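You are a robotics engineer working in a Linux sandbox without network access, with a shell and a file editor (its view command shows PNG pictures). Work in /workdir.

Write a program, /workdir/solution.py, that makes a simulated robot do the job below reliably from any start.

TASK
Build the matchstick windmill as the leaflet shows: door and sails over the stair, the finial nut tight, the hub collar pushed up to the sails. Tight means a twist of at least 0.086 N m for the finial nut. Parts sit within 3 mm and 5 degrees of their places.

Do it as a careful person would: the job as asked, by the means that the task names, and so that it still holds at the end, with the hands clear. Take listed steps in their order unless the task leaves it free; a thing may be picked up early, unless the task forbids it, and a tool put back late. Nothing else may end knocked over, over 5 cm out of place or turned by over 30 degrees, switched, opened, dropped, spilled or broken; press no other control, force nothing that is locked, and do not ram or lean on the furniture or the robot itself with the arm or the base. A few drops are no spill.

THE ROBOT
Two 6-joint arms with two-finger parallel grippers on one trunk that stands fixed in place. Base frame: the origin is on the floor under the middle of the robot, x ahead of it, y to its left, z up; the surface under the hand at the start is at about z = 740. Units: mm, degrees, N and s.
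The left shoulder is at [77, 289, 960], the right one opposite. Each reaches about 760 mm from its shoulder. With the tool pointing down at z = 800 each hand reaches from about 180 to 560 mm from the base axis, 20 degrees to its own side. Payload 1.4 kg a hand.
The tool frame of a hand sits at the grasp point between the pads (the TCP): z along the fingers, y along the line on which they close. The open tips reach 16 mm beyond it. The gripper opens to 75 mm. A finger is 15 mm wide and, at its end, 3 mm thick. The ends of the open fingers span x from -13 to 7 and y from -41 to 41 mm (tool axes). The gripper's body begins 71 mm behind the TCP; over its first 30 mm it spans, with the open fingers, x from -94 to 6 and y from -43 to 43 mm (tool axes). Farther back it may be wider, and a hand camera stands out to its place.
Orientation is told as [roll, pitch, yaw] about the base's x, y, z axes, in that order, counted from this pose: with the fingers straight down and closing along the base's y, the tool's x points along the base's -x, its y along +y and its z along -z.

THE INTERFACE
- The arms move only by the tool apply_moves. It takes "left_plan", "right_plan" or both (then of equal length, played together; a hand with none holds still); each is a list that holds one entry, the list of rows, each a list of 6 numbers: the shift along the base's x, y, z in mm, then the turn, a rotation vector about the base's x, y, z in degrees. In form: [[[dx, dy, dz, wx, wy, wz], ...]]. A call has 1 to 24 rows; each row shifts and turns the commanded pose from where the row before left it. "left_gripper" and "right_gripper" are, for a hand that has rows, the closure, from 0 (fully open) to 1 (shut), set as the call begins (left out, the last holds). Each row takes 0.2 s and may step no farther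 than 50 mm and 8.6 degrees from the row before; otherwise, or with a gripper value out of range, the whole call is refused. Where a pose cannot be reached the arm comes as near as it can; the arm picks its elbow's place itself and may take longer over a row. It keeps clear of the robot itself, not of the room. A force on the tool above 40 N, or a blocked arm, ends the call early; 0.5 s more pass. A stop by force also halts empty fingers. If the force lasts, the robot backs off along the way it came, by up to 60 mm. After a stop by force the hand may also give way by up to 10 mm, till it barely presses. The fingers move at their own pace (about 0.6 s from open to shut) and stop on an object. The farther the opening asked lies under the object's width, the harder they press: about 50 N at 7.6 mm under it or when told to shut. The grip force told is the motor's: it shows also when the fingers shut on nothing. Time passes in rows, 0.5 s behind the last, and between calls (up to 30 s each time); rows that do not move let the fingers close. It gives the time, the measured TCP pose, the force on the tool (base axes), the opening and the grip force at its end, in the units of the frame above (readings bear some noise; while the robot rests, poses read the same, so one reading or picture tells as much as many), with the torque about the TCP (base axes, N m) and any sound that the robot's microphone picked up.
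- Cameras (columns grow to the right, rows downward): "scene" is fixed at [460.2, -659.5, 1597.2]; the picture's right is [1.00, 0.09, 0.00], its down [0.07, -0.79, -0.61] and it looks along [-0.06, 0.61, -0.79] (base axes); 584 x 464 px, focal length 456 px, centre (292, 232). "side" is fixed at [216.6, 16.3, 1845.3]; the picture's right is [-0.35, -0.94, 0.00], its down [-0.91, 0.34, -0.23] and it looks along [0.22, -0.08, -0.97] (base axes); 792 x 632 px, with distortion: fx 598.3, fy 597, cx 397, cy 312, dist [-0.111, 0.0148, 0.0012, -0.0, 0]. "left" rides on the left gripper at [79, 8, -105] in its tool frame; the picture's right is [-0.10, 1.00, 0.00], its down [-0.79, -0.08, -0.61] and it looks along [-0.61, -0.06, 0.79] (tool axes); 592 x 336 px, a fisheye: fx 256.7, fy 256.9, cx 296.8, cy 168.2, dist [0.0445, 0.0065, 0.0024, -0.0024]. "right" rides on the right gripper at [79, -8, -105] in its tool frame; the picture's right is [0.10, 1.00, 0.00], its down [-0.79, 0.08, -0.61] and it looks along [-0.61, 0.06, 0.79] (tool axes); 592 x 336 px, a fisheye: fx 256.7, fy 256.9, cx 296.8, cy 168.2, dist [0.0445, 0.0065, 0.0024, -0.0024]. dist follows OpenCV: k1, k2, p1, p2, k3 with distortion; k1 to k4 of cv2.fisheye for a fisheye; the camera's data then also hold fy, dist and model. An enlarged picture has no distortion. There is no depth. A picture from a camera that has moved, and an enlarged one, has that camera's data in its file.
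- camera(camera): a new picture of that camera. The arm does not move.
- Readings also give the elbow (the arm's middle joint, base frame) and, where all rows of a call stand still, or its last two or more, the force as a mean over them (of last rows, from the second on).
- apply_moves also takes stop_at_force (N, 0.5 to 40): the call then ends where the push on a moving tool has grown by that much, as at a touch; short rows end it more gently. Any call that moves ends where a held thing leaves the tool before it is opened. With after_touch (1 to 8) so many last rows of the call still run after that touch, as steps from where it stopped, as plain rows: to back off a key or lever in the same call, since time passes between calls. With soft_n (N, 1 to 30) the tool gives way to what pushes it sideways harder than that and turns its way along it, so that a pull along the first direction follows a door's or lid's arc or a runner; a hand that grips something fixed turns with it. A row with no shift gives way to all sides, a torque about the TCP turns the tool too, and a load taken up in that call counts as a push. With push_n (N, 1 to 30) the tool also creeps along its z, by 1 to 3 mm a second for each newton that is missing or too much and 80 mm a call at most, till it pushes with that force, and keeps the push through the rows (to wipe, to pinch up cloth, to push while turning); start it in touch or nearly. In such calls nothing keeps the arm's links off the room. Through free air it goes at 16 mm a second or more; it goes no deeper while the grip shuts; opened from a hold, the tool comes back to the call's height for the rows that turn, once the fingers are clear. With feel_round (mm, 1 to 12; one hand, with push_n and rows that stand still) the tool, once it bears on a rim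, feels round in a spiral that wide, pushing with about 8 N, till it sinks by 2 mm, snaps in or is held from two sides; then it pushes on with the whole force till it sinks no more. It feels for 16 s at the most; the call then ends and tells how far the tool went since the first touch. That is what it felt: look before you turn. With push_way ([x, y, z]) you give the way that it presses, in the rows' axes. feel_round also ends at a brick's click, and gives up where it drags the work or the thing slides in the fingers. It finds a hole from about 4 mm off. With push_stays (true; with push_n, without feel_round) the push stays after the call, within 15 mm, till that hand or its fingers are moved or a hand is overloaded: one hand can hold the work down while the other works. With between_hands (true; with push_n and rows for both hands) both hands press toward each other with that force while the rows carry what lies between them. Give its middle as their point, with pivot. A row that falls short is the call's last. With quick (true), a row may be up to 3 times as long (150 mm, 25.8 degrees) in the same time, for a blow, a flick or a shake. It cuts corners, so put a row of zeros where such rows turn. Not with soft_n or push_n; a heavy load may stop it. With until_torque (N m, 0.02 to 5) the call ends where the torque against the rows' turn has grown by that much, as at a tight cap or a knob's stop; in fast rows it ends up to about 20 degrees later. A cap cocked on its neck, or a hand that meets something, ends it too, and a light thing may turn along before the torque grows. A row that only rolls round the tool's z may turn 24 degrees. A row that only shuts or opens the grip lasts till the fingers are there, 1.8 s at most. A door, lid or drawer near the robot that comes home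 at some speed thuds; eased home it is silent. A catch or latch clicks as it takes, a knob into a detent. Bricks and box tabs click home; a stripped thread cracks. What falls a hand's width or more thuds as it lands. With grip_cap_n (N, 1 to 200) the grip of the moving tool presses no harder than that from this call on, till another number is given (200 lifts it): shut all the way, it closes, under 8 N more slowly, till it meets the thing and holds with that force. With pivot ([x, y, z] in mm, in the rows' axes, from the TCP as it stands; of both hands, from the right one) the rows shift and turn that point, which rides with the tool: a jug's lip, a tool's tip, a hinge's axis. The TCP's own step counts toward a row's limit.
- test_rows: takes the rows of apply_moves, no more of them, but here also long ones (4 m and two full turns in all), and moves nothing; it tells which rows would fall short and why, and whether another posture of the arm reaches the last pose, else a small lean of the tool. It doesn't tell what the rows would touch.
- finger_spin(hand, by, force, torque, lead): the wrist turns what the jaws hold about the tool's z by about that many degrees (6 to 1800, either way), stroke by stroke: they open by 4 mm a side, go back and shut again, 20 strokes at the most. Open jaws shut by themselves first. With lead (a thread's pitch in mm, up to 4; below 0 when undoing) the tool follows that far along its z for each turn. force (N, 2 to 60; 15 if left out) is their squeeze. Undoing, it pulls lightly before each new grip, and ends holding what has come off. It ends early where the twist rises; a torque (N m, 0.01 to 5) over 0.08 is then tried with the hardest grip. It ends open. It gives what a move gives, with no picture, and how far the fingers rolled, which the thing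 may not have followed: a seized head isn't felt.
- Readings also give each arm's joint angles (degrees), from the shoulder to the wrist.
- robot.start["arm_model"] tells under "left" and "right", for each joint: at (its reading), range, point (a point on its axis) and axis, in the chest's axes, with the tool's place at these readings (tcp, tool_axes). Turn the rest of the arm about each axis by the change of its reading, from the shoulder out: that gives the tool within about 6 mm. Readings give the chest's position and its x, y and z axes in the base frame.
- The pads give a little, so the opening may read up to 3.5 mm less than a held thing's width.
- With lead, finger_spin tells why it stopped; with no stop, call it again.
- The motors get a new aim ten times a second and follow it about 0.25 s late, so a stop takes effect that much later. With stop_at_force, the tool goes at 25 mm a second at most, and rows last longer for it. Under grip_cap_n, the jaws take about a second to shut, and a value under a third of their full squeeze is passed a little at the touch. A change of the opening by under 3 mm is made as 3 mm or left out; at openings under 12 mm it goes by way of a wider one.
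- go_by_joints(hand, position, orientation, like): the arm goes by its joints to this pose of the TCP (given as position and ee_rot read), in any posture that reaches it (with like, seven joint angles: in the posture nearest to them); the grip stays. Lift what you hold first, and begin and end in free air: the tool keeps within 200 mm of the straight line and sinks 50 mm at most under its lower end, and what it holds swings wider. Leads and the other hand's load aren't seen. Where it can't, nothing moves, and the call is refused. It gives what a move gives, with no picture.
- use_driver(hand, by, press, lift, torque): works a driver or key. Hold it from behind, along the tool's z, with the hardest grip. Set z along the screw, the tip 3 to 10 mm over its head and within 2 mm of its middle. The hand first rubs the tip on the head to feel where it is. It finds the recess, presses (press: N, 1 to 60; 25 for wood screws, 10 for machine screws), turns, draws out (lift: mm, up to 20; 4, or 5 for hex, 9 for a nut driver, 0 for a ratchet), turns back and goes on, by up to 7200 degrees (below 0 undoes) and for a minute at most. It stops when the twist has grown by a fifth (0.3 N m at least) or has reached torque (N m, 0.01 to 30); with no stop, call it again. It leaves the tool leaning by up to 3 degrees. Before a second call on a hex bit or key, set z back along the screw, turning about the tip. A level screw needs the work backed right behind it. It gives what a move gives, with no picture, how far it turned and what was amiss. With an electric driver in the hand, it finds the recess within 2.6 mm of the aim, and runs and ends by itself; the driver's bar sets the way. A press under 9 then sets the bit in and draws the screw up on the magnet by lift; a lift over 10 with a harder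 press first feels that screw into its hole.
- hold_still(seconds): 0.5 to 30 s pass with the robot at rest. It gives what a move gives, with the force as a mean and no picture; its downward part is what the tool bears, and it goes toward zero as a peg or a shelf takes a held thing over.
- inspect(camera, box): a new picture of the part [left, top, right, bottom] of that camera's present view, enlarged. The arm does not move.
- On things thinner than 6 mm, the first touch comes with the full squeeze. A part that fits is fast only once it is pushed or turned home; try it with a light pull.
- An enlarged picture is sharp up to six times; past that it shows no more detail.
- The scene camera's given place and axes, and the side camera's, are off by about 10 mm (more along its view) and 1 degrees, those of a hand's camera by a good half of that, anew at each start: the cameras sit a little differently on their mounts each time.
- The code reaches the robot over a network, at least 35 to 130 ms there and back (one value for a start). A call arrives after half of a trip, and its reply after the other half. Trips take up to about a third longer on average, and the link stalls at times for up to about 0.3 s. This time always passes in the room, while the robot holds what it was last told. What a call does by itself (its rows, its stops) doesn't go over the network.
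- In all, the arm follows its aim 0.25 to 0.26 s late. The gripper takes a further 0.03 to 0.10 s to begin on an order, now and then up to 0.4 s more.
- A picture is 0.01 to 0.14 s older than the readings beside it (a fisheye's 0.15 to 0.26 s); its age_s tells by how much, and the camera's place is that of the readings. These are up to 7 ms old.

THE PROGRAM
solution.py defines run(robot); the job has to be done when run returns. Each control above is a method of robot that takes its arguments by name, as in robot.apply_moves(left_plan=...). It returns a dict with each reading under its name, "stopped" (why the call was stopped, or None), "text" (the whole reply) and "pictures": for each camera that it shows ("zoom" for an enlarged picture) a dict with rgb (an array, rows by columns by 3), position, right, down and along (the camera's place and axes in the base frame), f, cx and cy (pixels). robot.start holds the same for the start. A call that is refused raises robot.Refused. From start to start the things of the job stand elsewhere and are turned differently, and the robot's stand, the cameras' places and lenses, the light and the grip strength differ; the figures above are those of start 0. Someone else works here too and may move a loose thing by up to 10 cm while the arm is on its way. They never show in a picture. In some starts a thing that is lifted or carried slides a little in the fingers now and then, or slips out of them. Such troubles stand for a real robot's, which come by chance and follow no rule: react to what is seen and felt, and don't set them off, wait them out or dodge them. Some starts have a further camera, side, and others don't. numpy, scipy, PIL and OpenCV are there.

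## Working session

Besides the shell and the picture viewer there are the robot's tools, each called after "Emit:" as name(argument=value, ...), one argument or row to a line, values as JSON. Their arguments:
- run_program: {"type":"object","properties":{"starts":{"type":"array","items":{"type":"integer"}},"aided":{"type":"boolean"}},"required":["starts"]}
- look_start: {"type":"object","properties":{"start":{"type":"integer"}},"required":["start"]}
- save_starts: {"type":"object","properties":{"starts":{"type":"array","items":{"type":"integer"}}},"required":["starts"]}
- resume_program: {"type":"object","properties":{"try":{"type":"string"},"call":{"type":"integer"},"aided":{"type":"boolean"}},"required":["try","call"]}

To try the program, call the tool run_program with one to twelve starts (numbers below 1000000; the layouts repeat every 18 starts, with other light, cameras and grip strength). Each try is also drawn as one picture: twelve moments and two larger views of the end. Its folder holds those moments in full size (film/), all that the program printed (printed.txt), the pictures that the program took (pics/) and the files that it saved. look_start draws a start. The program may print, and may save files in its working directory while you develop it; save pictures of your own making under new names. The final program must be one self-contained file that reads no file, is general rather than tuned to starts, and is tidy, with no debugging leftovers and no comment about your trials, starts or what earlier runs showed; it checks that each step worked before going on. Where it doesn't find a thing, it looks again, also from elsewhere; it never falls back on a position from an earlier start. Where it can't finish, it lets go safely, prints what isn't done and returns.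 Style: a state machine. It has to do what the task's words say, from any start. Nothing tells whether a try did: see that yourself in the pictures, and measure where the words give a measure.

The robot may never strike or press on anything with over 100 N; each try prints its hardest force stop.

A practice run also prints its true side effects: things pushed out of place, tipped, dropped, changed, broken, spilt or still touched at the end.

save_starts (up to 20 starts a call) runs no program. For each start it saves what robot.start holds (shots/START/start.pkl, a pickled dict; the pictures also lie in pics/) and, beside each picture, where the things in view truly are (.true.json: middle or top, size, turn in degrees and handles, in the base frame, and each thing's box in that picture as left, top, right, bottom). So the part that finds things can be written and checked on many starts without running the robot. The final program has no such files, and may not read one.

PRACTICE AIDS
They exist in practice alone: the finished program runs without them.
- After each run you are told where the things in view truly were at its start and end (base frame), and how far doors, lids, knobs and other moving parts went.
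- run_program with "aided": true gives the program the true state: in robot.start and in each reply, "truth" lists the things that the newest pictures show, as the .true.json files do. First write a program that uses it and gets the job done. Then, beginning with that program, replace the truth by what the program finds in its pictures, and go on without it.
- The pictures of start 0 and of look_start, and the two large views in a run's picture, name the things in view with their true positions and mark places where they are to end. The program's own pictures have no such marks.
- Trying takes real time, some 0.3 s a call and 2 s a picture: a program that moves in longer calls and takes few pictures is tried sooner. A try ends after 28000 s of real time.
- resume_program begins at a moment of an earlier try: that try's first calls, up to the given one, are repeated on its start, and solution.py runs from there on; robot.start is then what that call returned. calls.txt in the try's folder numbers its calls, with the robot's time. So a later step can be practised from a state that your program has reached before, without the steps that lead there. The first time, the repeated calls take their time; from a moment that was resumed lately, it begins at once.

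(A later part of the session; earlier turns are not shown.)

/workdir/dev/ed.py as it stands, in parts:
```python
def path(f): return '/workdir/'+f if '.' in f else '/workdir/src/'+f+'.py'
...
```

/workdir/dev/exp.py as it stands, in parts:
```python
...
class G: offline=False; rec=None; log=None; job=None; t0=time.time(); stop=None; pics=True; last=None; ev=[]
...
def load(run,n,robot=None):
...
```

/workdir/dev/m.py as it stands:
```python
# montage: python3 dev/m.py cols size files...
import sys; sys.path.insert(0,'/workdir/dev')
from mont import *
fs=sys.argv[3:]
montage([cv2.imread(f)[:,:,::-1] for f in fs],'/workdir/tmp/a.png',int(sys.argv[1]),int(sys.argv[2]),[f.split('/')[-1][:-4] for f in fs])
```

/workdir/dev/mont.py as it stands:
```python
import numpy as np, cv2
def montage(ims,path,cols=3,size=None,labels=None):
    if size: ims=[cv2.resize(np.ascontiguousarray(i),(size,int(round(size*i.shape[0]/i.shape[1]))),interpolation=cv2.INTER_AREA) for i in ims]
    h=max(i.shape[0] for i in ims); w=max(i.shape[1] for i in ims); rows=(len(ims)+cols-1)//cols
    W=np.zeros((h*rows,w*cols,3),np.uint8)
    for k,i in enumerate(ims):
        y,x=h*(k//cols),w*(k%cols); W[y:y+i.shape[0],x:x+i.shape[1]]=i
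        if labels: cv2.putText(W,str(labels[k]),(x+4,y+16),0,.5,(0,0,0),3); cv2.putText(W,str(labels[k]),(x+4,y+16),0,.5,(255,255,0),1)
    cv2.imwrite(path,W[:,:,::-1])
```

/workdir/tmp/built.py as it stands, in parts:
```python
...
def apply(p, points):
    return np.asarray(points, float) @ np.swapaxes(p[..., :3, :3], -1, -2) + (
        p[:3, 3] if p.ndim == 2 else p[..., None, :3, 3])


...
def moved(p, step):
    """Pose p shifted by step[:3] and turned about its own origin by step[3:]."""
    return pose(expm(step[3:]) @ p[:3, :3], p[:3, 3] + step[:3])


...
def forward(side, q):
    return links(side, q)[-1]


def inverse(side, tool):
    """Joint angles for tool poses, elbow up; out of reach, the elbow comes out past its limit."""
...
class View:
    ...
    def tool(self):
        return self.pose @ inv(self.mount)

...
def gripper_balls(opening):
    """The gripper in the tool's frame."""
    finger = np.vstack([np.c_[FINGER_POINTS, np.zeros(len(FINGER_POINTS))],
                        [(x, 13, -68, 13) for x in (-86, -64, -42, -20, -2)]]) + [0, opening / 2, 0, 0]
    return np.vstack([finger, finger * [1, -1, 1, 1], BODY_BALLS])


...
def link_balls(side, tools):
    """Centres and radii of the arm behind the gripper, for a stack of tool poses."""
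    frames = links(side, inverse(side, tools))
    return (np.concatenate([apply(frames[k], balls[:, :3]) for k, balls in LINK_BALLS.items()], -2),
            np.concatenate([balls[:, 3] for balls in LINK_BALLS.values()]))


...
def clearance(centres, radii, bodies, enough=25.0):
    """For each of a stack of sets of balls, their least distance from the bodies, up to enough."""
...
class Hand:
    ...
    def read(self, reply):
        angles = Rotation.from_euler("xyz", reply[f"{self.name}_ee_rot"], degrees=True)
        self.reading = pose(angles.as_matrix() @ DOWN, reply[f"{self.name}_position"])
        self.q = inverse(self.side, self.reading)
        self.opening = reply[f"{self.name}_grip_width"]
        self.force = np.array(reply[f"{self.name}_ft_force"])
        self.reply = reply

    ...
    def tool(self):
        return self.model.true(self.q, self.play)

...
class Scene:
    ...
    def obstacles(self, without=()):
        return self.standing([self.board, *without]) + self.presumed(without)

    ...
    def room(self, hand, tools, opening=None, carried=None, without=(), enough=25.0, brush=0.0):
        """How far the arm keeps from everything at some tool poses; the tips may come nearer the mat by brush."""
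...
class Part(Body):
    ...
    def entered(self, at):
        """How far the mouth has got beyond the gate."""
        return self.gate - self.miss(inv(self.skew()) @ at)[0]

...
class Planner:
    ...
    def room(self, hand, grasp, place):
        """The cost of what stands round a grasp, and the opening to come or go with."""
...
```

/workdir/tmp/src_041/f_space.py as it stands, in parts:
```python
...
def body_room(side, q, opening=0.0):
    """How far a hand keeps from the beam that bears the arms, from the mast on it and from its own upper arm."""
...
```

View /workdir/tmp/a.png

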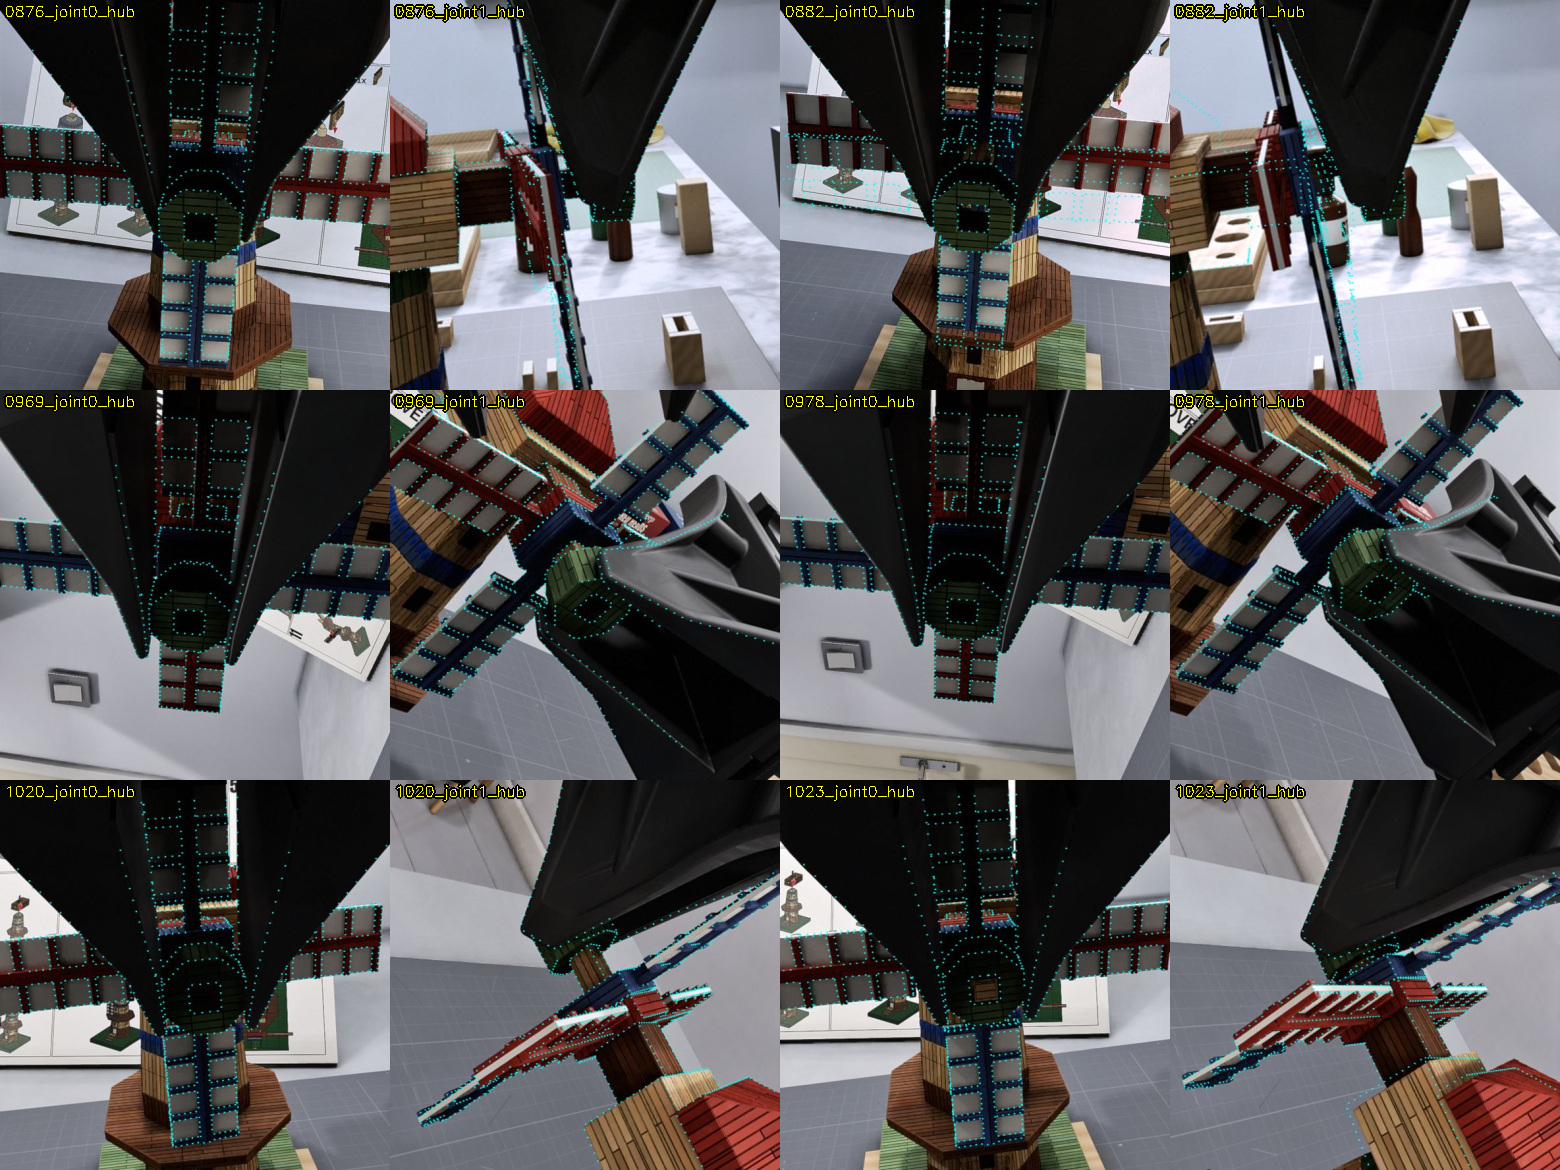

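```bash
cd /workdir
f() { grep -v -E "== (make_room|plan)" | sed -E 's/ cam .*//; s/ hand \[.*\] / h/' | cut -c1-135; }; echo --- 41; awk '/== present red/{f=1} f' runs/041_start41/log.txt | f | head -42; echo --- 38;  grep -E "!!|missed|plan [LR]" runs/041_start38/log.txt | awk '$1>390' | cut -c1-130 | head -34
```

```text
--- 41
740 == present red sail 2111s
746  joint own [-0.6 0.3 -2.1|0.2 -1.4 0.4] 0.65 par [-0.0 -1.2 -0.0|-0.1 -0.1 0.0] 0.92 h0.82 1.0 0.7 0.7 0.9
746  load [-0.3 0.1 -2.0|0.2 -1.4 0.4] s0.65 c1.3 n1
746  joint own [-0.1 0.2 -0.0|-0.0 -0.1 -0.0] 0.64 par [0.1 -0.9 -0.0|-0.0 -0.1 0.0] 0.93 h0.84 1.0 0.7 0.7 0.9
746 == join red sail 2128s
749  joint own [0.5 0.1 0.1|-0.1 -0.3 -0.6] 0.66 par [-0.2 -0.0 0.1|0.0 -0.1 -0.1] 0.90 h0.81 1.0 0.7 0.7 0.8
752  peck 0 2.6 [-1.1  1.1  0.1]
754  joint own [-0.6 0.4 -0.1|0.1 0.1 0.4] 0.65 par [0.2 -0.2 0.0|-0.1 0.1 0.1] 0.95 h0.82 1.0 0.7 0.6 0.9
754  entered 2.0 [-1.1  1.1  0.1]
757  joint own [-0.9 0.1 -0.3|0.1 0.3 -0.0] 0.67 par [0.5 -0.2 0.0|0.1 -0.2 0.7] 0.96 h0.75 1.0 0.7 0.7 0.8
757  push 19.0 0.5 [-3.3  2.3 -1.8]
760  joint own [0.0 0.1 0.1|-0.2 -0.6 0.1] 0.70 par [0.2 -0.2 0.1|0.0 -0.1 0.9] 0.96 h0.75 1.0 0.7 0.5 0.8
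760  push 9.4 0.3 [-2.5  1.7 -0.4]
763  joint own [-0.3 0.4 -0.3|0.0 -0.2 -0.4] 0.69 par [0.2 -0.2 0.1|0.1 -0.2 1.1] 0.96 h0.70 1.0 0.7 0.6 0.7
763  push 0.8 0.3 [-3.7  2.7 -0.8]
763 == let_go red sail 2171s
767  joint own [0.2 0.3 0.1|-0.6 -0.1 -0.7] 0.07 par [-0.8 0.0 0.2|0.1 -0.0 0.3] 0.82 0.8 0.7 0.6 0.1
767 !! the red sail is not seen on its seat let_go<run
767 == recover red sail 2186s
769 == locate red sail 2189s
770   <apply_moves> heard: thud
774  joint own [-0.2 -0.4 0.7|1.0 -0.2 0.2] 0.07 par [-0.1 -0.1 0.0|0.2 0.0 0.8] 0.70 0.8 0.4 0.5 0.1
774  joint own [-0.1 -0.1 0.2|-0.3 1.2 -0.1] 0.11 par [0.1 -0.0 -0.0|0.0 0.0 0.1] 0.71 0.8 0.5 0.5 0.1
860  bymill 0.80/392 [-0.2 0.4 0.2|-0.0 -0.1 0.0]
870  seen red sail [-182.9 -278.5   16.6] up [0.86, -0.4, 0.31] s0.52 c1.3 lead 37.0 n1
875 !! the red sail is not where it was examine<locate<run
875 == recover red sail 2644s
877 == locate red sail 2645s
882  joint own [-0.5 -0.4 0.4|-0.3 0.6 -0.8] 0.08 par [-0.3 -0.2 0.2|0.1 0.1 -0.2] 0.89 0.9 0.5 0.3 0.1
888  bymill 0.57/583 [0.1 -0.1 0.5|0.0 -0.2 0.0]
890  seen red sail [-129.2  213.    28.8] up [-0.57, 0.3, 0.76] s0.54 c1.7 lead 25.5 n1
894 !! the red sail is not where it was examine<locate<run
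894 == recover red sail 2707s
896 == review red sail 2708s
902  mill sta 0.3/1.5(0.9) doo 0.4/1.8(1.0) wid 0.5/3.2(0.8) gal 1.0/2.3(0.9) med 1.3/2.2(1.0) nar 1.3/2.5(1.0) hea 1.0/2.5(0.8) roo 2.
902 == locate wind shaft 2722s
907  joint own [-0.2 -0.0 0.0|-0.2 0.2 0.1] 0.03 par [-0.2 -0.1 -0.0|-0.0 0.2 -0.1] 0.84 0.9 0.3 0.5
919  seen red sail [-132.4  225.    33.3] up [0.66, -0.39, 0.64] s0.48 c2.0 lead 14.1 n1
929  seen wind shaft [-182.2  399.4   -4. ] up [-0.0, 1.0, -0.0] s0.95 c2.1 lead 4.2 n1
931  seen wind shaft [-181.2  399.8   -4. ] up [-0.0, 1.0, -0.0] s0.96 c1.5 lead 18.9 n2
931  plan LL cost 20.2 w 16 open 32 32 lean 0 q [ 5. 44. 93. 42. 93. 94.]
931 == take wind shaft 2817s
--- 38
399  plan R cost 7.1 w 17.8 open 33.8 33.8 lean 70 q [ 45.  12. 123. -25.  78.  -5.]
405  missed [0.8 -0.9 -0.7|0.4 0.1 -0.2]
408  plan R cost 1.3 w 17.8 open None 33.8 lean 70 q [ 45.  12. 122. -24.  78.  -5.]
410 !! the left hand finds no place to look from go_to_best<watch<present<present<run
413  plan R cost 1.3 w 17.8 open None 33.8 lean 70 q [ 45.  12. 122. -24.  78.  -5.]
414 !! the left hand finds no place to look from go_to_best<watch<present<present<run
416  plan R cost 7.3 w 17.8 open None 33.8 lean 70 q [ 45.  12. 122. -24.  78.  -5.]
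417 !! the left hand finds no place to look from go_to_best<watch<present<present<run
434  plan R cost 7.7 w 17.8 open 33.8 33.8 lean 60 q [ 45.  13. 112.  -5.  79.  -8.]
440  missed [0.3 -1.8 2.5|0.3 0.0 0.3]
443  plan R cost 0.8 w 17.8 open None 33.8 lean 59 q [ 40.  17. 105.   3.  63. -20.]
660  plan R cost 5.9 w 5 open 21 21 lean 50 q [ 54.  37.  70.  37. 130.  41.]
665  missed [-0.5 -1.9 0.6|0.3 -0.1 -0.3]
668  plan R cost 2.5 w 5 open None 21 lean 51 q [ 54.  36.  71.  36. 129.  40.]
693  plan RL cost 19.9 w 16 open 32 32 lean 0 q [ 37.  28. 122.  30.  91.  96.]
699  missed [-1.5 0.4 -1.3|-0.4 0.2 0.0]
702  plan RL cost 19.5 w 16 open None 32 lean 1 q [ 38.  28. 121.  31.  92.  95.]
709  plan L cost 5.0 w 16 open 32 32 lean 41 q [ 47.   3. 119.  28. 120.  37.]
715  missed [16.6 -0.6 -2.9|-0.1 2.0 -0.5]
716 !! something keeps the fingers from the wind shaft grip<take<take<run
719  plan L cost 7.1 w 16 open 32 32 lean 21 q [ 40.  15.  99.  51. 105.  36.]
723  missed [14.5 -0.0 2.2|-0.4 1.9 -0.5]
724 !! something keeps the fingers from the wind shaft grip<take<take<run
726  plan L cost 11.0 w 16 open 32 32 lean 41 q [ 47.   4. 118.  28. 120.  37.]
730  missed [14.1 -1.9 -2.5|0.6 1.9 -0.5]
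731 !! something keeps the fingers from the wind shaft grip<take<take<run
739  plan L cost 13.1 w 16 open 32 32 lean 20 q [ 39.  15.  99.  51. 105.  35.]
744  missed [14.4 -2.0 2.5|0.4 2.0 -0.6]
745 !! something keeps the fingers from the wind shaft grip<take<take<run
747  plan L cost 17.0 w 16 open 32 32 lean 40 q [ 46.   3. 119.  28. 120.  36.]
751  missed [13.4 -2.5 -1.9|0.5 1.5 -0.3]
752 !! something keeps the fingers from the wind shaft grip<take<take<run
755  plan R cost 18.5 w 16 open 32 32 lean 30 q [ 58.  36.  68.  57. 116.  53.]
760  missed [0.5 0.5 -2.2|0.2 -0.2 0.5]
```

```bash
cd /workdir && grep -E "^(709|71[0-6]|72[0-4]|84[5-9]|85)" runs/041_start38/log.txt | cut -c1-150 | head -30; grep -E "^73[0-9]" runs/041_start41/log.txt | grep plan\ [LR]; python3 dev/m.py 4 390 runs/041_start41/o/0763_joint* runs/041_start41/o/0767_joint* runs/041_start38/o/071[0-9]_confirm* runs/041_start38/o/072[0-4]_confirm* runs/041_start38/o/085[0-9]_confirm* runs/041_start38/film/*11*
```

```text
85  confirm [0.5 -0.3 0.0|0.0 -0.0 -0.3] s0.88 c2.4 cam 0.82/56
85 == locate stair 240s
85 == make_room stair 240s
85 == plan stair 240s
85  plan L cost 2.9 w 24 open 40 40 lean 0 q [34. 42. 94. 45. 92. 31.]
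85 == take stair 241s
709  confirm [0.5 0.4 0.0|-0.0 0.0 -0.0] s0.98 c2.2 cam 0.78/103
709 == locate wind shaft 2215s
709 == make_room wind shaft 2215s
709 == plan wind shaft 2215s
709  plan L cost 5.0 w 16 open 32 32 lean 41 q [ 47.   3. 119.  28. 120.  37.]
709 == take wind shaft 2215s
714  confirm [-0.1 0.4 -0.0|0.0 0.1 -0.0] s0.96 c1.0 cam 0.84/161
715  missed [16.6 -0.6 -2.9|-0.1 2.0 -0.5]
716 !! something keeps the fingers from the wind shaft grip<take<take<run
716 == recover wind shaft 2225s
722  confirm [0.1 -0.3 0.0|0.0 0.0 -0.1] s0.95 c2.0 cam 0.82/166
723  missed [14.5 -0.0 2.2|-0.4 1.9 -0.5]
724 !! something keeps the fingers from the wind shaft grip<take<take<run
724 == recover wind shaft 2231s
845  joint own [0.5 0.6 -0.3|-0.1 -1.9 0.2] 0.82 par [0.1 0.5 0.1|-0.2 -0.0 0.5] 0.88 1.0 0.7 0.7
845  seat 0.7 aside 0.3 abs [0.7 -2.8 -0.3|0.4 -1.9 3.9]
845 == locate red sail 2435s
845 == make_room red sail 2435s
845 == plan red sail 2435s
845  plan L cost 2.8 w 5 open 21 21 lean 50 q [ 18.   3. 122.  33.  47. -60.]
845 == take red sail 2435s
850  confirm [0.7 0.7 -0.0|-0.0 -0.0 0.2] s0.74 c0.2 cam 0.84/94
851  missed [9.7 0.8 -0.9|-0.3 0.7 -0.6]
852 !! something keeps the fingers from the red sail grip<take<take<run
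730  plan L cost 12.3 w 23.5 open 33.5 33.5 lean 50 q [ 40.  12. 113.  12. 123.  28.]
```

View /workdir/tmp/a.png

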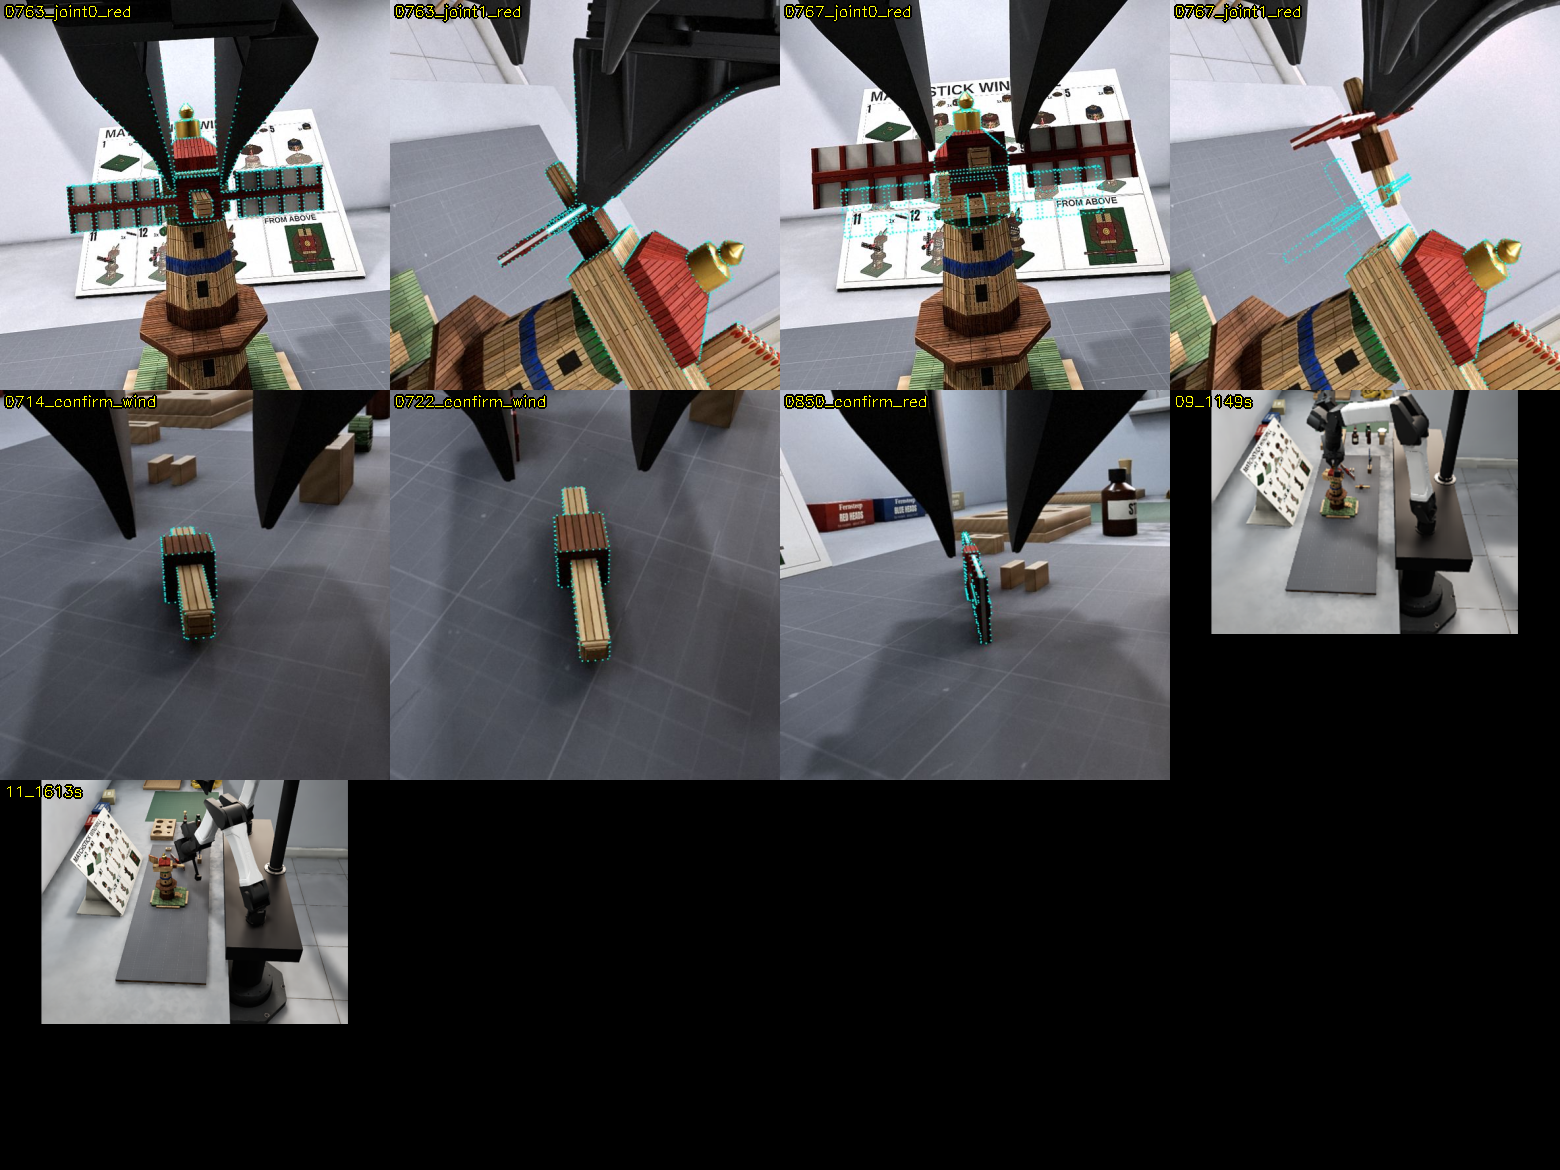

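```bash
cd /workdir && export OMP_NUM_THREADS=1 OPENBLAS_NUM_THREADS=1 && cat > tmp/q.py <<'E'
import sys; sys.path.insert(0,'/workdir/dev')
from exp import *
for n in (712,713,715,716,723,851):
    nm,k,d=pickle.load(open(f'runs/041_start38/r/{n:04d}.pkl','rb'))
    if nm=='apply_moves': print(n,len(k['left_plan'][0]),np.sum(k['left_plan'][0],0),'pos',d['left_position'],'F',d['left_ft_force'],'M',d['left_moment'],d['left_joint angles'],d['left_elbow'])
for n in (716,724,852):
    job,st=load('041_start38',n); S=job.scene; h=S.hands[0]
    print('cmd-q',(h.command-h.q)/DEG,'cam',(h.tool@h.mount)[:3,3],'read cam',(h.reading@h.read_mount)[:3,3],'body',body_room(1,h.q[None]),'room',S.room(h,h.tool[None],without=[job.part]))
E
python3 tmp/q.py; cat src/f_space.py
```

```text
712 24 [  52.6 -415.9 -157.9   -9.3  -29.7  -84.8] pos [270.2, -33.2, 850.8] F [0.7, -0.3, 0.2] M [0.03, 0.04, -0.06] [58.2, 13.2, 0.0, 126.5, 3.4, 90.3, -3.1] [102.1, 232.0, 1217.0]
713 4 [  1.7  -4.7 -58.   -0.   -0.    0. ] pos [277.0, -44.7, 799.0] F [-0.2, 0.0, 1.8] M [0.07, 0.03, -0.04] [58.3, 23.1, 0.0, 129.3, -11.3, 90.4, -3.0] [124.9, 195.0, 1203.0]
715 9 [ 24.4 -48.2 -14.2  -3.4  -1.9  -2. ] pos [299.7, -82.9, 779.0] F [-1.8, 3.4, 0.9] M [0.04, -0.02, 0.01] [58.3, 32.9, 0.0, 121.2, -15.9, 89.7, -4.1] [146.1, 160.9, 1182.0]
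716 5 [-14.2  33.6  18.2   3.    1.4  -0.8] pos [288.7, -60.0, 790.9] F [0.9, -2.9, -2.1] M [-0.02, -0.03, 0.04] [57.9, 27.4, 0.0, 125.3, -12.2, 89.7, -4.5] [134.8, 180.1, 1194.1]
723 11 [  9.7 -29.4 -39.2  -3.5  -0.6  -2.6] pos [297.9, -83.7, 780.7] F [-2.9, 4.3, 1.0] M [0.05, 0.0, 0.0] [58.7, 41.3, 0.0, 95.6, 21.9, 90.2, -4.5] [161.0, 134.0, 1158.0]
851 9 [ 23.4 -35.1 -18.1   0.2  -0.5  -2. ] pos [364.4, -146.8, 779.0] F [-2.8, 3.2, 1.8] M [-0.07, -0.02, 0.05] [56.3, 45.1, 0.0, 104.6, -20.5, 91.2, -2.1] [174.9, 128.0, 1146.1]
cmd-q [-0.4 -1.5  0.8  0.9 -0.9 -0.7] cam [224.6  79.4 825.5] read cam [233.9  54.3 822.2] body [31.2] room [22.8]
cmd-q [-0.2 -1.4  0.7  0.7 -0.5 -0.8] cam [238.7  56.7 879.1] read cam [246.3  33.3 876.8] body [51.6] room [25.]
cmd-q [-0.3 -1.6  1.  -1.2 -0.4 -0.3] cam [277.1  14.  806.5] read cam [286.2 -13.6 804.9] body [83.2] room [25.]
from e_vision import *

# ----------------------------------------------------------------------------
# Free space: the arm as a set of balls, and how far they keep from bodies
# ----------------------------------------------------------------------------


def finger_points():
    """Points on the finger that closes toward -y, as it stands when shut."""
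    zs, backs, inners, outers = np.array(FINGER[::-1]).T
    points = []
    for z in (16, 13, 10, 6, 2, -3, -9, -16, -24, -33, -45, -60):
        back, inner, outer = (np.interp(z, zs, a) for a in (backs, inners, outers))
        count = int((6 - back) / (4.5 if z > -10 else 8 if z > -30 else 14)) + 2
        points += [(x, y, z) for x in np.linspace(back, 6, count) for y in (inner, outer)]
    points += [(6, np.interp(z, zs, inners), z) for z in (-12, -20, -28, -37, -41, -50, -55)]
    return np.array(points)


FINGER_POINTS = finger_points()
# x, y, z and radius, in the tool's frame, of the gripper's body and of the camera on its rod.
BODY_BALLS = np.array([(x, y, -84, 18) for x in (-82, -57, -32, -6) for y in (-32, -11, 11, 32)]
                      + [(-44, 0, z, 35) for z in (-115, -140, -165)]
                      + [(x, 0, -115, 10) for x in (0, 16, 32, 48, 64)]
                      + [(86, y, -114, 17) for y in (-8, 8)], float)
# The same for the links behind the gripper, by the number of the link.
LINK_BALLS = {1: np.array([(0, 0, z, 45) for z in (130, 200, 264)], float),
              2: np.array([(x, 0, 55, 42) for x in (50, 100, 150, 200, 245)], float),
              3: np.array([(30, 0, 20, 38), (74, 0, 0, 36), (74, 0, 60, 44)], float)}
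BEAM_MIDDLE, BEAM_SIZE = np.array([30.0, 0, 820]), np.array([272.0, 848, 64])
MAST_PLACE, MAST_RADIUS = np.array([-40.0, 0]), 36.0
# The beam that bears the arms, and the links by their numbers, as far as they may block a camera's view.
BEAM = Shape([box(*BEAM_SIZE + 14, BLACK)], 200)
LINK_SHAPES = {0: Shape([stack(8, [(-110, 96), (30, 96)], BLACK)], 200),
               1: Shape([stack(8, [(-30, 76), (300, 76)], BLACK)], 200),
               2: Shape([box((-45, 285), 86, (-30, 100), BLACK)], 200),
               3: Shape([box((0, 120), 90, (-40, 105), BLACK)], 200),
               6: Shape([box((0, 104), 44, (-135, -95), BLACK)], 200)}


def gripper_balls(opening):
    """The gripper in the tool's frame."""
    finger = np.vstack([np.c_[FINGER_POINTS, np.zeros(len(FINGER_POINTS))],
                        [(x, 13, -68, 13) for x in (-86, -64, -42, -20, -2)]]) + [0, opening / 2, 0, 0]
    return np.vstack([finger, finger * [1, -1, 1, 1], BODY_BALLS])


def shape_balls(shape, at):
    """A carried shape, as points along its edges."""
    points = np.vstack([shape.corners, shape.edge_points[::3]])
    points = points[np.unique(np.round(points / 3), axis=0, return_index=True)[1]]
    return np.c_[apply(at, points), np.zeros(len(points))]


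def link_balls(side, tools):
    """Centres and radii of the arm behind the gripper, for a stack of tool poses."""
    frames = links(side, inverse(side, tools))
    return (np.concatenate([apply(frames[k], balls[:, :3]) for k, balls in LINK_BALLS.items()], -2),
            np.concatenate([balls[:, 3] for balls in LINK_BALLS.values()]))


def body_room(side, q, opening=0.0):
    """How far a hand keeps from the beam that bears the arms, from the mast on it and from its own upper arm."""
    frames = links(side, q)
    fingers = [(x, sign * (opening / 2 + y), z, 19) for x, y, z in ((-28, 7, -10), (-64, 22, -46)) for sign in (-1, 1)]
    balls = np.vstack([BODY_BALLS[[0, 3, 12, 15, 16, 18, -2, -1]], [(0, y, -70, 14) for y in (-50, 50)], fingers])
    centres = np.concatenate([apply(frames[6], balls[:, :3]), apply(frames[3], LINK_BALLS[3][:, :3])], -2)
    radii = np.r_[balls[:, 3], LINK_BALLS[3][:, 3]]
    beam = norm(np.maximum(np.abs(centres - BEAM_MIDDLE) - BEAM_SIZE / 2, 0))
    mast = norm(centres[..., :2] - MAST_PLACE) - MAST_RADIUS
    arm = norm(centres[..., None, :] - apply(frames[1], np.outer([-50, 0, 50, 100, 150], Z))[..., None, :, :])
    return (np.min([beam, mast, arm.min(-1) - 40], 0) - radii).min(-1)


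def clearance(centres, radii, bodies, enough=25.0):
    """For each of a stack of sets of balls, their least distance from the bodies, up to enough."""
    least = np.full(len(centres), float(enough))
    low, high = (centres - radii[:, None]).min(1) - enough, (centres + radii[:, None]).max(1) + enough
    for body in bodies:
        shape, corners = body.shape, apply(body.pose, body.shape.corners)
        sets = np.flatnonzero(((low < corners.max(0)) & (high > corners.min(0))).all(1))
        local = (centres[sets] - body.pose[:3, 3]) @ body.pose[:3, :3]
        outside = (np.abs(local - shape.centre) - (shape.high - shape.centre)).max(-1)
        which, ball = np.nonzero(outside < radii + least[sets, None])
        if len(which):
            np.minimum.at(least, sets[which], shape.distance(local[which, ball]) - radii[ball])
    return least


def straight(start, end, step=4.0):
    """Poses along the straight way from one pose to another, without the first."""
    way = gap(start, end)
    count = int(np.ceil(max(norm(way[:3]) / step, norm(way[3:]) / DEG / step * 2.5, 1)))
    return np.array([moved(start, way * k / count) for k in range(1, count + 1)])


def joint_line(side, start, end, step):
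    """Joint angles from start to end, without the first, about step mm and step / 6 degrees apart."""
    tools = forward(side, np.linspace(start, end, 7))
    ways = gaps(tools[:-1], tools[1:])
    longest = max(norm(ways[:, :3]).max(), norm(ways[:, 3:]).max() / DEG * 6) * 6
    return np.linspace(start, end, int(longest / step) + 2)[1:]
```

```bash
cd /workdir && export OMP_NUM_THREADS=1 OPENBLAS_NUM_THREADS=1 && cat > tmp/q.py <<'E'
import sys; sys.path.insert(0,'/workdir/dev')
from exp import *
G.pics=False
for ck,n in ((709,715),(845,851)):
    job,st=load('041_start38',ck); h=job.scene.hands[0]; cmd=forward(1,h.command)
    print('trail',(h.trail/DEG).round(2).tolist())
    for i in range(ck+1,n+1):
        nm,k,d=pickle.load(open(f'runs/041_start38/r/{i:04d}.pkl','rb'))
        if 'left_plan' in k:
            for r in k['left_plan'][0]: cmd=moved(cmd,np.array(r)*np.r_[1,1,1,DEG,DEG,DEG])
            h.read(d); print(i,'cmd-q',((inverse(1,cmd)-h.q)/DEG),'q',h.q/DEG)
    print(d['text'][-300:])
    S=job.scene; tools=h.tool[None]; c,r=link_balls(1,tools)
    for b in S.obstacles([job.part]):
        x=clearance(c,r,[b],60)[0]; balls=gripper_balls(32); y=clearance(apply(tools,balls[:,:3]),balls[:,3],[b],60)[0]
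        if min(x,y)<40: print(getattr(b,'name','?'),round(x),round(y))
E
python3 tmp/q.py
```

```text
trail [[-0.33, -1.03, -2.87, -1.06, -1.13, -1.1], [0.21, 1.29, 0.87, 2.66, 0.98, 1.25]]
711 cmd-q [-0.2 -0.6  0.4  0.4  0.4  0.3] q [-22.7 -15.1 110.7  78.   93.4   0.7]
712 cmd-q [-0.2  0.5  0.7 -2.8  0.5  0.5] q [ 58.2  13.2 126.5   3.4  90.3  -3. ]
713 cmd-q [-0.1  0.9  0.9 -1.6  0.5  0.6] q [ 58.3  23.1 129.2 -11.2  90.4  -3. ]
715 cmd-q [ 0.2  1.1 -0.9 -0.9 -0.1  0.5] q [ 58.3  32.9 121.2 -16.   89.8  -4.1]
rip_width: 32.6
right_grasp_force: 0.0
right_joint angles: [-31.4, -12.2, 0.0, 108.1, 73.5, 92.8, -7.7]
right_elbow: [29.1, -280.9, 1217.9]
left joints allow a turn about the tool's z of: [110.0, -60.0]
chest position: [0.1, 0.0, 960.1]
chest axes: [[1.0, 0.0, 0.0], [0.0, 1.0, 0.0], [0.0, 0.0, 1.0]]
red sail 60 38
trail [[-0.32, -1.31, -2.35, -0.98, -1.15, -1.02], [0.16, 1.03, 0.74, 1.99, 0.98, 1.17]]
847 cmd-q [-0.   0.2  0.2 -0.2 -0.8 -0.3] q [ -9.5  -3.3 116.9  70.4  31.7 -94.9]
848 cmd-q [-0.1  0.9  0.8 -1.2  0.6  0.6] q [ 56.6  36.2 115.2 -21.3  91.8  -1. ]
851 cmd-q [-0.1  1.1 -0.9  1.1 -0.3 -0.2] q [ 56.3  45.1 104.6 -20.5  91.2  -2.1]
ip_width: 32.3
right_grasp_force: 0.1
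right_joint angles: [-31.1, -11.5, 0.0, 107.2, 74.9, 91.3, -8.0]
right_elbow: [31.9, -283.1, 1218.9]
left joints allow a turn about the tool's z of: [110.0, -120.0]
chest position: [0.1, 0.0, 960.1]
chest axes: [[1.0, 0.0, 0.0], [0.0, 1.0, 0.0], [0.0, 0.0, 1.0]]
? 60 24
? 60 20
? 50 30
```

```bash
cd /workdir && export OMP_NUM_THREADS=1 OPENBLAS_NUM_THREADS=1 && cat > tmp/q.py <<'E'
import pickle,glob,numpy as np,sys
sys.path.insert(0,'/workdir/dev')
from exp import *
for run in ('041_start38','041_start45','041_start42'):
  last=None
  for f in sorted(glob.glob(f'runs/{run}/ck/0*.pkl')):
    d=pickle.load(open(f,'rb')); t=np.array([h['trail'] for h in d['H']])/DEG
    if last is None or np.abs(t-last).max()>0.55: print(run[-2:],f.split('/')[-1][:-4],t[0].round(1).tolist(),t[1].round(1).tolist()); last=t
E
python3 tmp/q.py
```

```text
38 0000_calibrate [[-0.4, -1.2, -0.7, -0.6, -0.6, -0.6], [0.4, 1.2, 0.7, 0.6, 0.6, 0.6]] [[-0.4, -1.2, -0.7, -0.6, -0.6, -0.6], [0.4, 1.2, 0.7, 0.6, 0.6, 0.6]]
38 0463_let-go [[-0.4, -1.0, -1.0, -1.2, -0.9, -0.8], [0.2, 1.3, 0.7, 0.5, 0.8, 0.7]] [[-0.5, -1.2, -1.0, -1.2, -0.9, -0.6], [0.4, 1.2, 0.8, 0.9, 0.9, 1.0]]
38 0604_review [[-0.2, -1.0, -3.0, -1.1, -1.3, -1.5], [0.2, 1.3, 0.7, 2.9, 1.2, 1.7]] [[-0.5, -1.2, -1.1, -1.2, -0.9, -0.7], [0.4, 1.2, 0.8, 0.9, 0.9, 0.9]]
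38 0731_recover [[-0.3, -1.2, -2.6, -1.1, -1.1, -1.1], [0.2, 1.2, 0.7, 2.3, 1.0, 1.2]] [[-0.3, -1.1, -1.1, -1.3, -0.9, -0.9], [0.3, 1.1, 0.8, 0.7, 0.8, 0.7]]
45 0000_calibrate [[-0.4, -1.2, -0.7, -0.6, -0.6, -0.6], [0.4, 1.2, 0.7, 0.6, 0.6, 0.6]] [[-0.4, -1.2, -0.7, -0.6, -0.6, -0.6], [0.4, 1.2, 0.7, 0.6, 0.6, 0.6]]
45 0172_let-go [[-0.3, -1.3, -0.7, -1.3, -0.7, -0.6], [0.4, 1.2, 1.0, 0.6, 0.7, 0.5]] [[-0.4, -1.0, -0.8, -1.0, -0.7, -0.7], [0.4, 1.2, 0.6, 0.8, 0.7, 0.7]]
45 0497_review [[-0.6, -1.3, -1.0, -1.4, -1.8, -1.7], [0.2, 0.8, 1.2, 1.9, 1.5, 1.7]] [[-0.4, -1.2, -0.9, -0.8, -0.9, -0.7], [0.4, 1.2, 0.7, 1.0, 0.9, 0.8]]
45 0559_straighten [[-0.4, -1.2, -1.1, -1.1, -1.4, -1.0], [0.4, 1.0, 1.1, 1.6, 1.4, 1.5]] [[-0.5, -1.2, -0.9, -0.9, -0.9, -0.9], [0.4, 1.2, 0.7, 0.8, 0.8, 0.7]]
45 0772_join [[-0.4, -1.2, -1.1, -1.0, -1.3, -0.9], [0.4, 1.1, 0.9, 1.0, 1.2, 1.0]] [[-0.4, -1.3, -1.0, -1.0, -1.0, -1.0], [0.5, 1.1, 0.8, 0.8, 0.9, 0.7]]
42 0000_calibrate [[-0.4, -1.2, -0.7, -0.6, -0.6, -0.6], [0.4, 1.2, 0.7, 0.6, 0.6, 0.6]] [[-0.4, -1.2, -0.7, -0.6, -0.6, -0.6], [0.4, 1.2, 0.7, 0.6, 0.6, 0.6]]
42 0554_review [[-0.1, -1.3, -1.5, -0.8, -1.4, -1.0], [0.4, 1.2, 0.9, 1.7, 1.1, 2.1]] [[-0.5, -1.2, -0.9, -1.0, -1.0, -0.7], [0.4, 1.2, 0.7, 0.7, 0.7, 0.6]]
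42 0839_make-room [[-0.4, -1.0, -1.3, -0.8, -1.1, -0.8], [0.4, 1.1, 0.6, 1.1, 0.9, 1.7]] [[-0.6, -1.4, -0.7, -1.0, -1.0, -0.9], [0.5, 0.9, 0.9, 0.7, 0.9, 0.6]]
```

```bash
cd /workdir && export OMP_NUM_THREADS=1 OPENBLAS_NUM_THREADS=1 && cat > dev/t34.py <<'E'
from exp import *
import glob
def calls(run):
    job,_=load(run,0); H={h.name:h for h in job.scene.hands}; cmd={n:forward(h.side,h.q) for n,h in H.items()}; out=[]
    for f in sorted(glob.glob(f'/workdir/runs/{run}/r/*.pkl')):
        if os.path.getsize(f)>60000: continue
        nm,k,d=pickle.load(open(f,'rb'))
        for n,h in H.items():
            if nm=='go_by_joints' and k['hand']==n: cmd[n]=h.reading.copy(); h.read(d)
            if nm=='apply_moves' and n+'_plan' in k:
                C=[cmd[n]]; q0=h.q.copy()
                for r in k[n+'_plan'][0]: C.append(moved(C[-1],np.array(r)*np.r_[1,1,1,DEG,DEG,DEG]))
                cmd[n]=C[-1]; h.read(d)
                if d['stopped'] or 'out of reach' in d['text']: cmd[n]=h.reading.copy(); continue
                out.append((int(f[-8:-4]),h.side,inverse(h.side,np.array(C))/DEG,q0/DEG,h.q/DEG))
    return out
if __name__=='__main__':
    D={r:calls('041_start%d'%r) for r in (36,38,40,41,42,45)}; pickle.dump(D,open('/workdir/tmp/calls.pkl','wb'))
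E
python3 dev/t34.py; cat > tmp/q.py <<'E'
import pickle,numpy as np
D=pickle.load(open('tmp/calls.pkl','rb'))
for j in range(6):
    R=[]
    for r,L in D.items():
        for n,s,C,q0,q in L:
            if len(C)<4 or len(C)==25: continue
            st=np.diff(C[:,j]); sg=np.sign(st[-3:].sum()); k=len(st)
            while k>0 and st[k-1]*sg>-0.02: k-=1
            run=abs(C[-1,j]-C[k,j])
            if run>[1.5,4,2.6,2.4,2.4,2.4][j] and q[2]>70: R.append((abs(st[-2:].mean()),sg*(C[-1,j]-q[j]),r*2+(s>0),sg))
    R=np.array(R); o='J%d '%(j+1)
    for a,b in ((0,.15),(.15,.3),(.3,.6),(.6,1.2),(1.2,2.5),(2.5,5),(5,30)):
        m=(R[:,0]>=a)&(R[:,0]<b); o+=' | %.2f±%.2f (%d)'%(np.median(R[m,1]),1.48*np.median(abs(R[m,1]-np.median(R[m,1]))),m.sum()) if m.sum()>4 else ' | -'
    print(o); m=R[:,0]<0.8; print('   by arm',[round(float(np.median(R[m&(R[:,2]==a),1])),2) for a in np.unique(R[:,2])],'by sign',[round(float(np.median(R[m&(R[:,3]==a),1])),2) for a in (-1,1)])
E
python3 tmp/q.py
```

```text
J1  | 0.31±0.18 (200) | 0.41±0.17 (190) | 0.38±0.17 (412) | 0.37±0.17 (475) | 0.41±0.27 (44) | - | -
   by arm [0.28, 0.36, 0.4, 0.14, 0.45, 0.33, 0.43, 0.3, 0.43, 0.39, 0.45, 0.32] by sign [0.39, 0.34]
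J2  | 0.66±0.21 (117) | 0.77±0.34 (212) | 0.96±0.39 (348) | 1.09±0.37 (458) | 1.17±0.39 (143) | 1.05±0.16 (16) | -
   by arm [0.97, 1.11, 1.01, 1.11, 0.72, 0.85, 0.87, 0.82, 0.73, 0.87, 0.95, 1.12] by sign [0.83, 0.97]
J3  | 0.79±0.28 (235) | 0.79±0.30 (248) | 0.81±0.30 (396) | 0.91±0.32 (285) | 0.84±0.30 (74) | 1.78±0.71 (77) | 1.21±0.28 (13)
   by arm [0.8, 0.81, 0.76, 0.82, 0.86, 0.81, 0.88, 0.77, 0.77, 0.77, 0.77, 0.85] by sign [0.95, 0.71]
J4  | 0.58±0.20 (181) | 0.68±0.23 (150) | 0.82±0.35 (476) | 0.88±0.32 (525) | 1.03±0.46 (608) | 1.91±0.40 (75) | 2.17±0.38 (17)
   by arm [0.72, 0.84, 0.78, 0.78, 0.72, 0.64, 0.74, 0.85, 0.75, 0.79, 0.77, 0.94] by sign [0.87, 0.65]
J5  | 0.59±0.17 (272) | 0.70±0.18 (233) | 0.80±0.26 (303) | 0.88±0.28 (192) | 0.96±0.19 (158) | 1.25±0.29 (59) | -
   by arm [0.67, 0.61, 0.63, 0.81, 0.75, 0.66, 0.73, 0.69, 0.75, 0.68, 0.8, 0.76] by sign [0.76, 0.68]
J6  | 0.49±0.16 (186) | 0.62±0.17 (193) | 0.62±0.19 (274) | 0.77±0.21 (335) | 0.92±0.19 (118) | 1.36±0.20 (6) | 2.01±0.44 (86)
   by arm [0.69, 0.57, 0.61, 0.59, 0.5, 0.62, 0.74, 0.6, 0.64, 0.63, 0.67, 0.55] by sign [0.62, 0.61]
```

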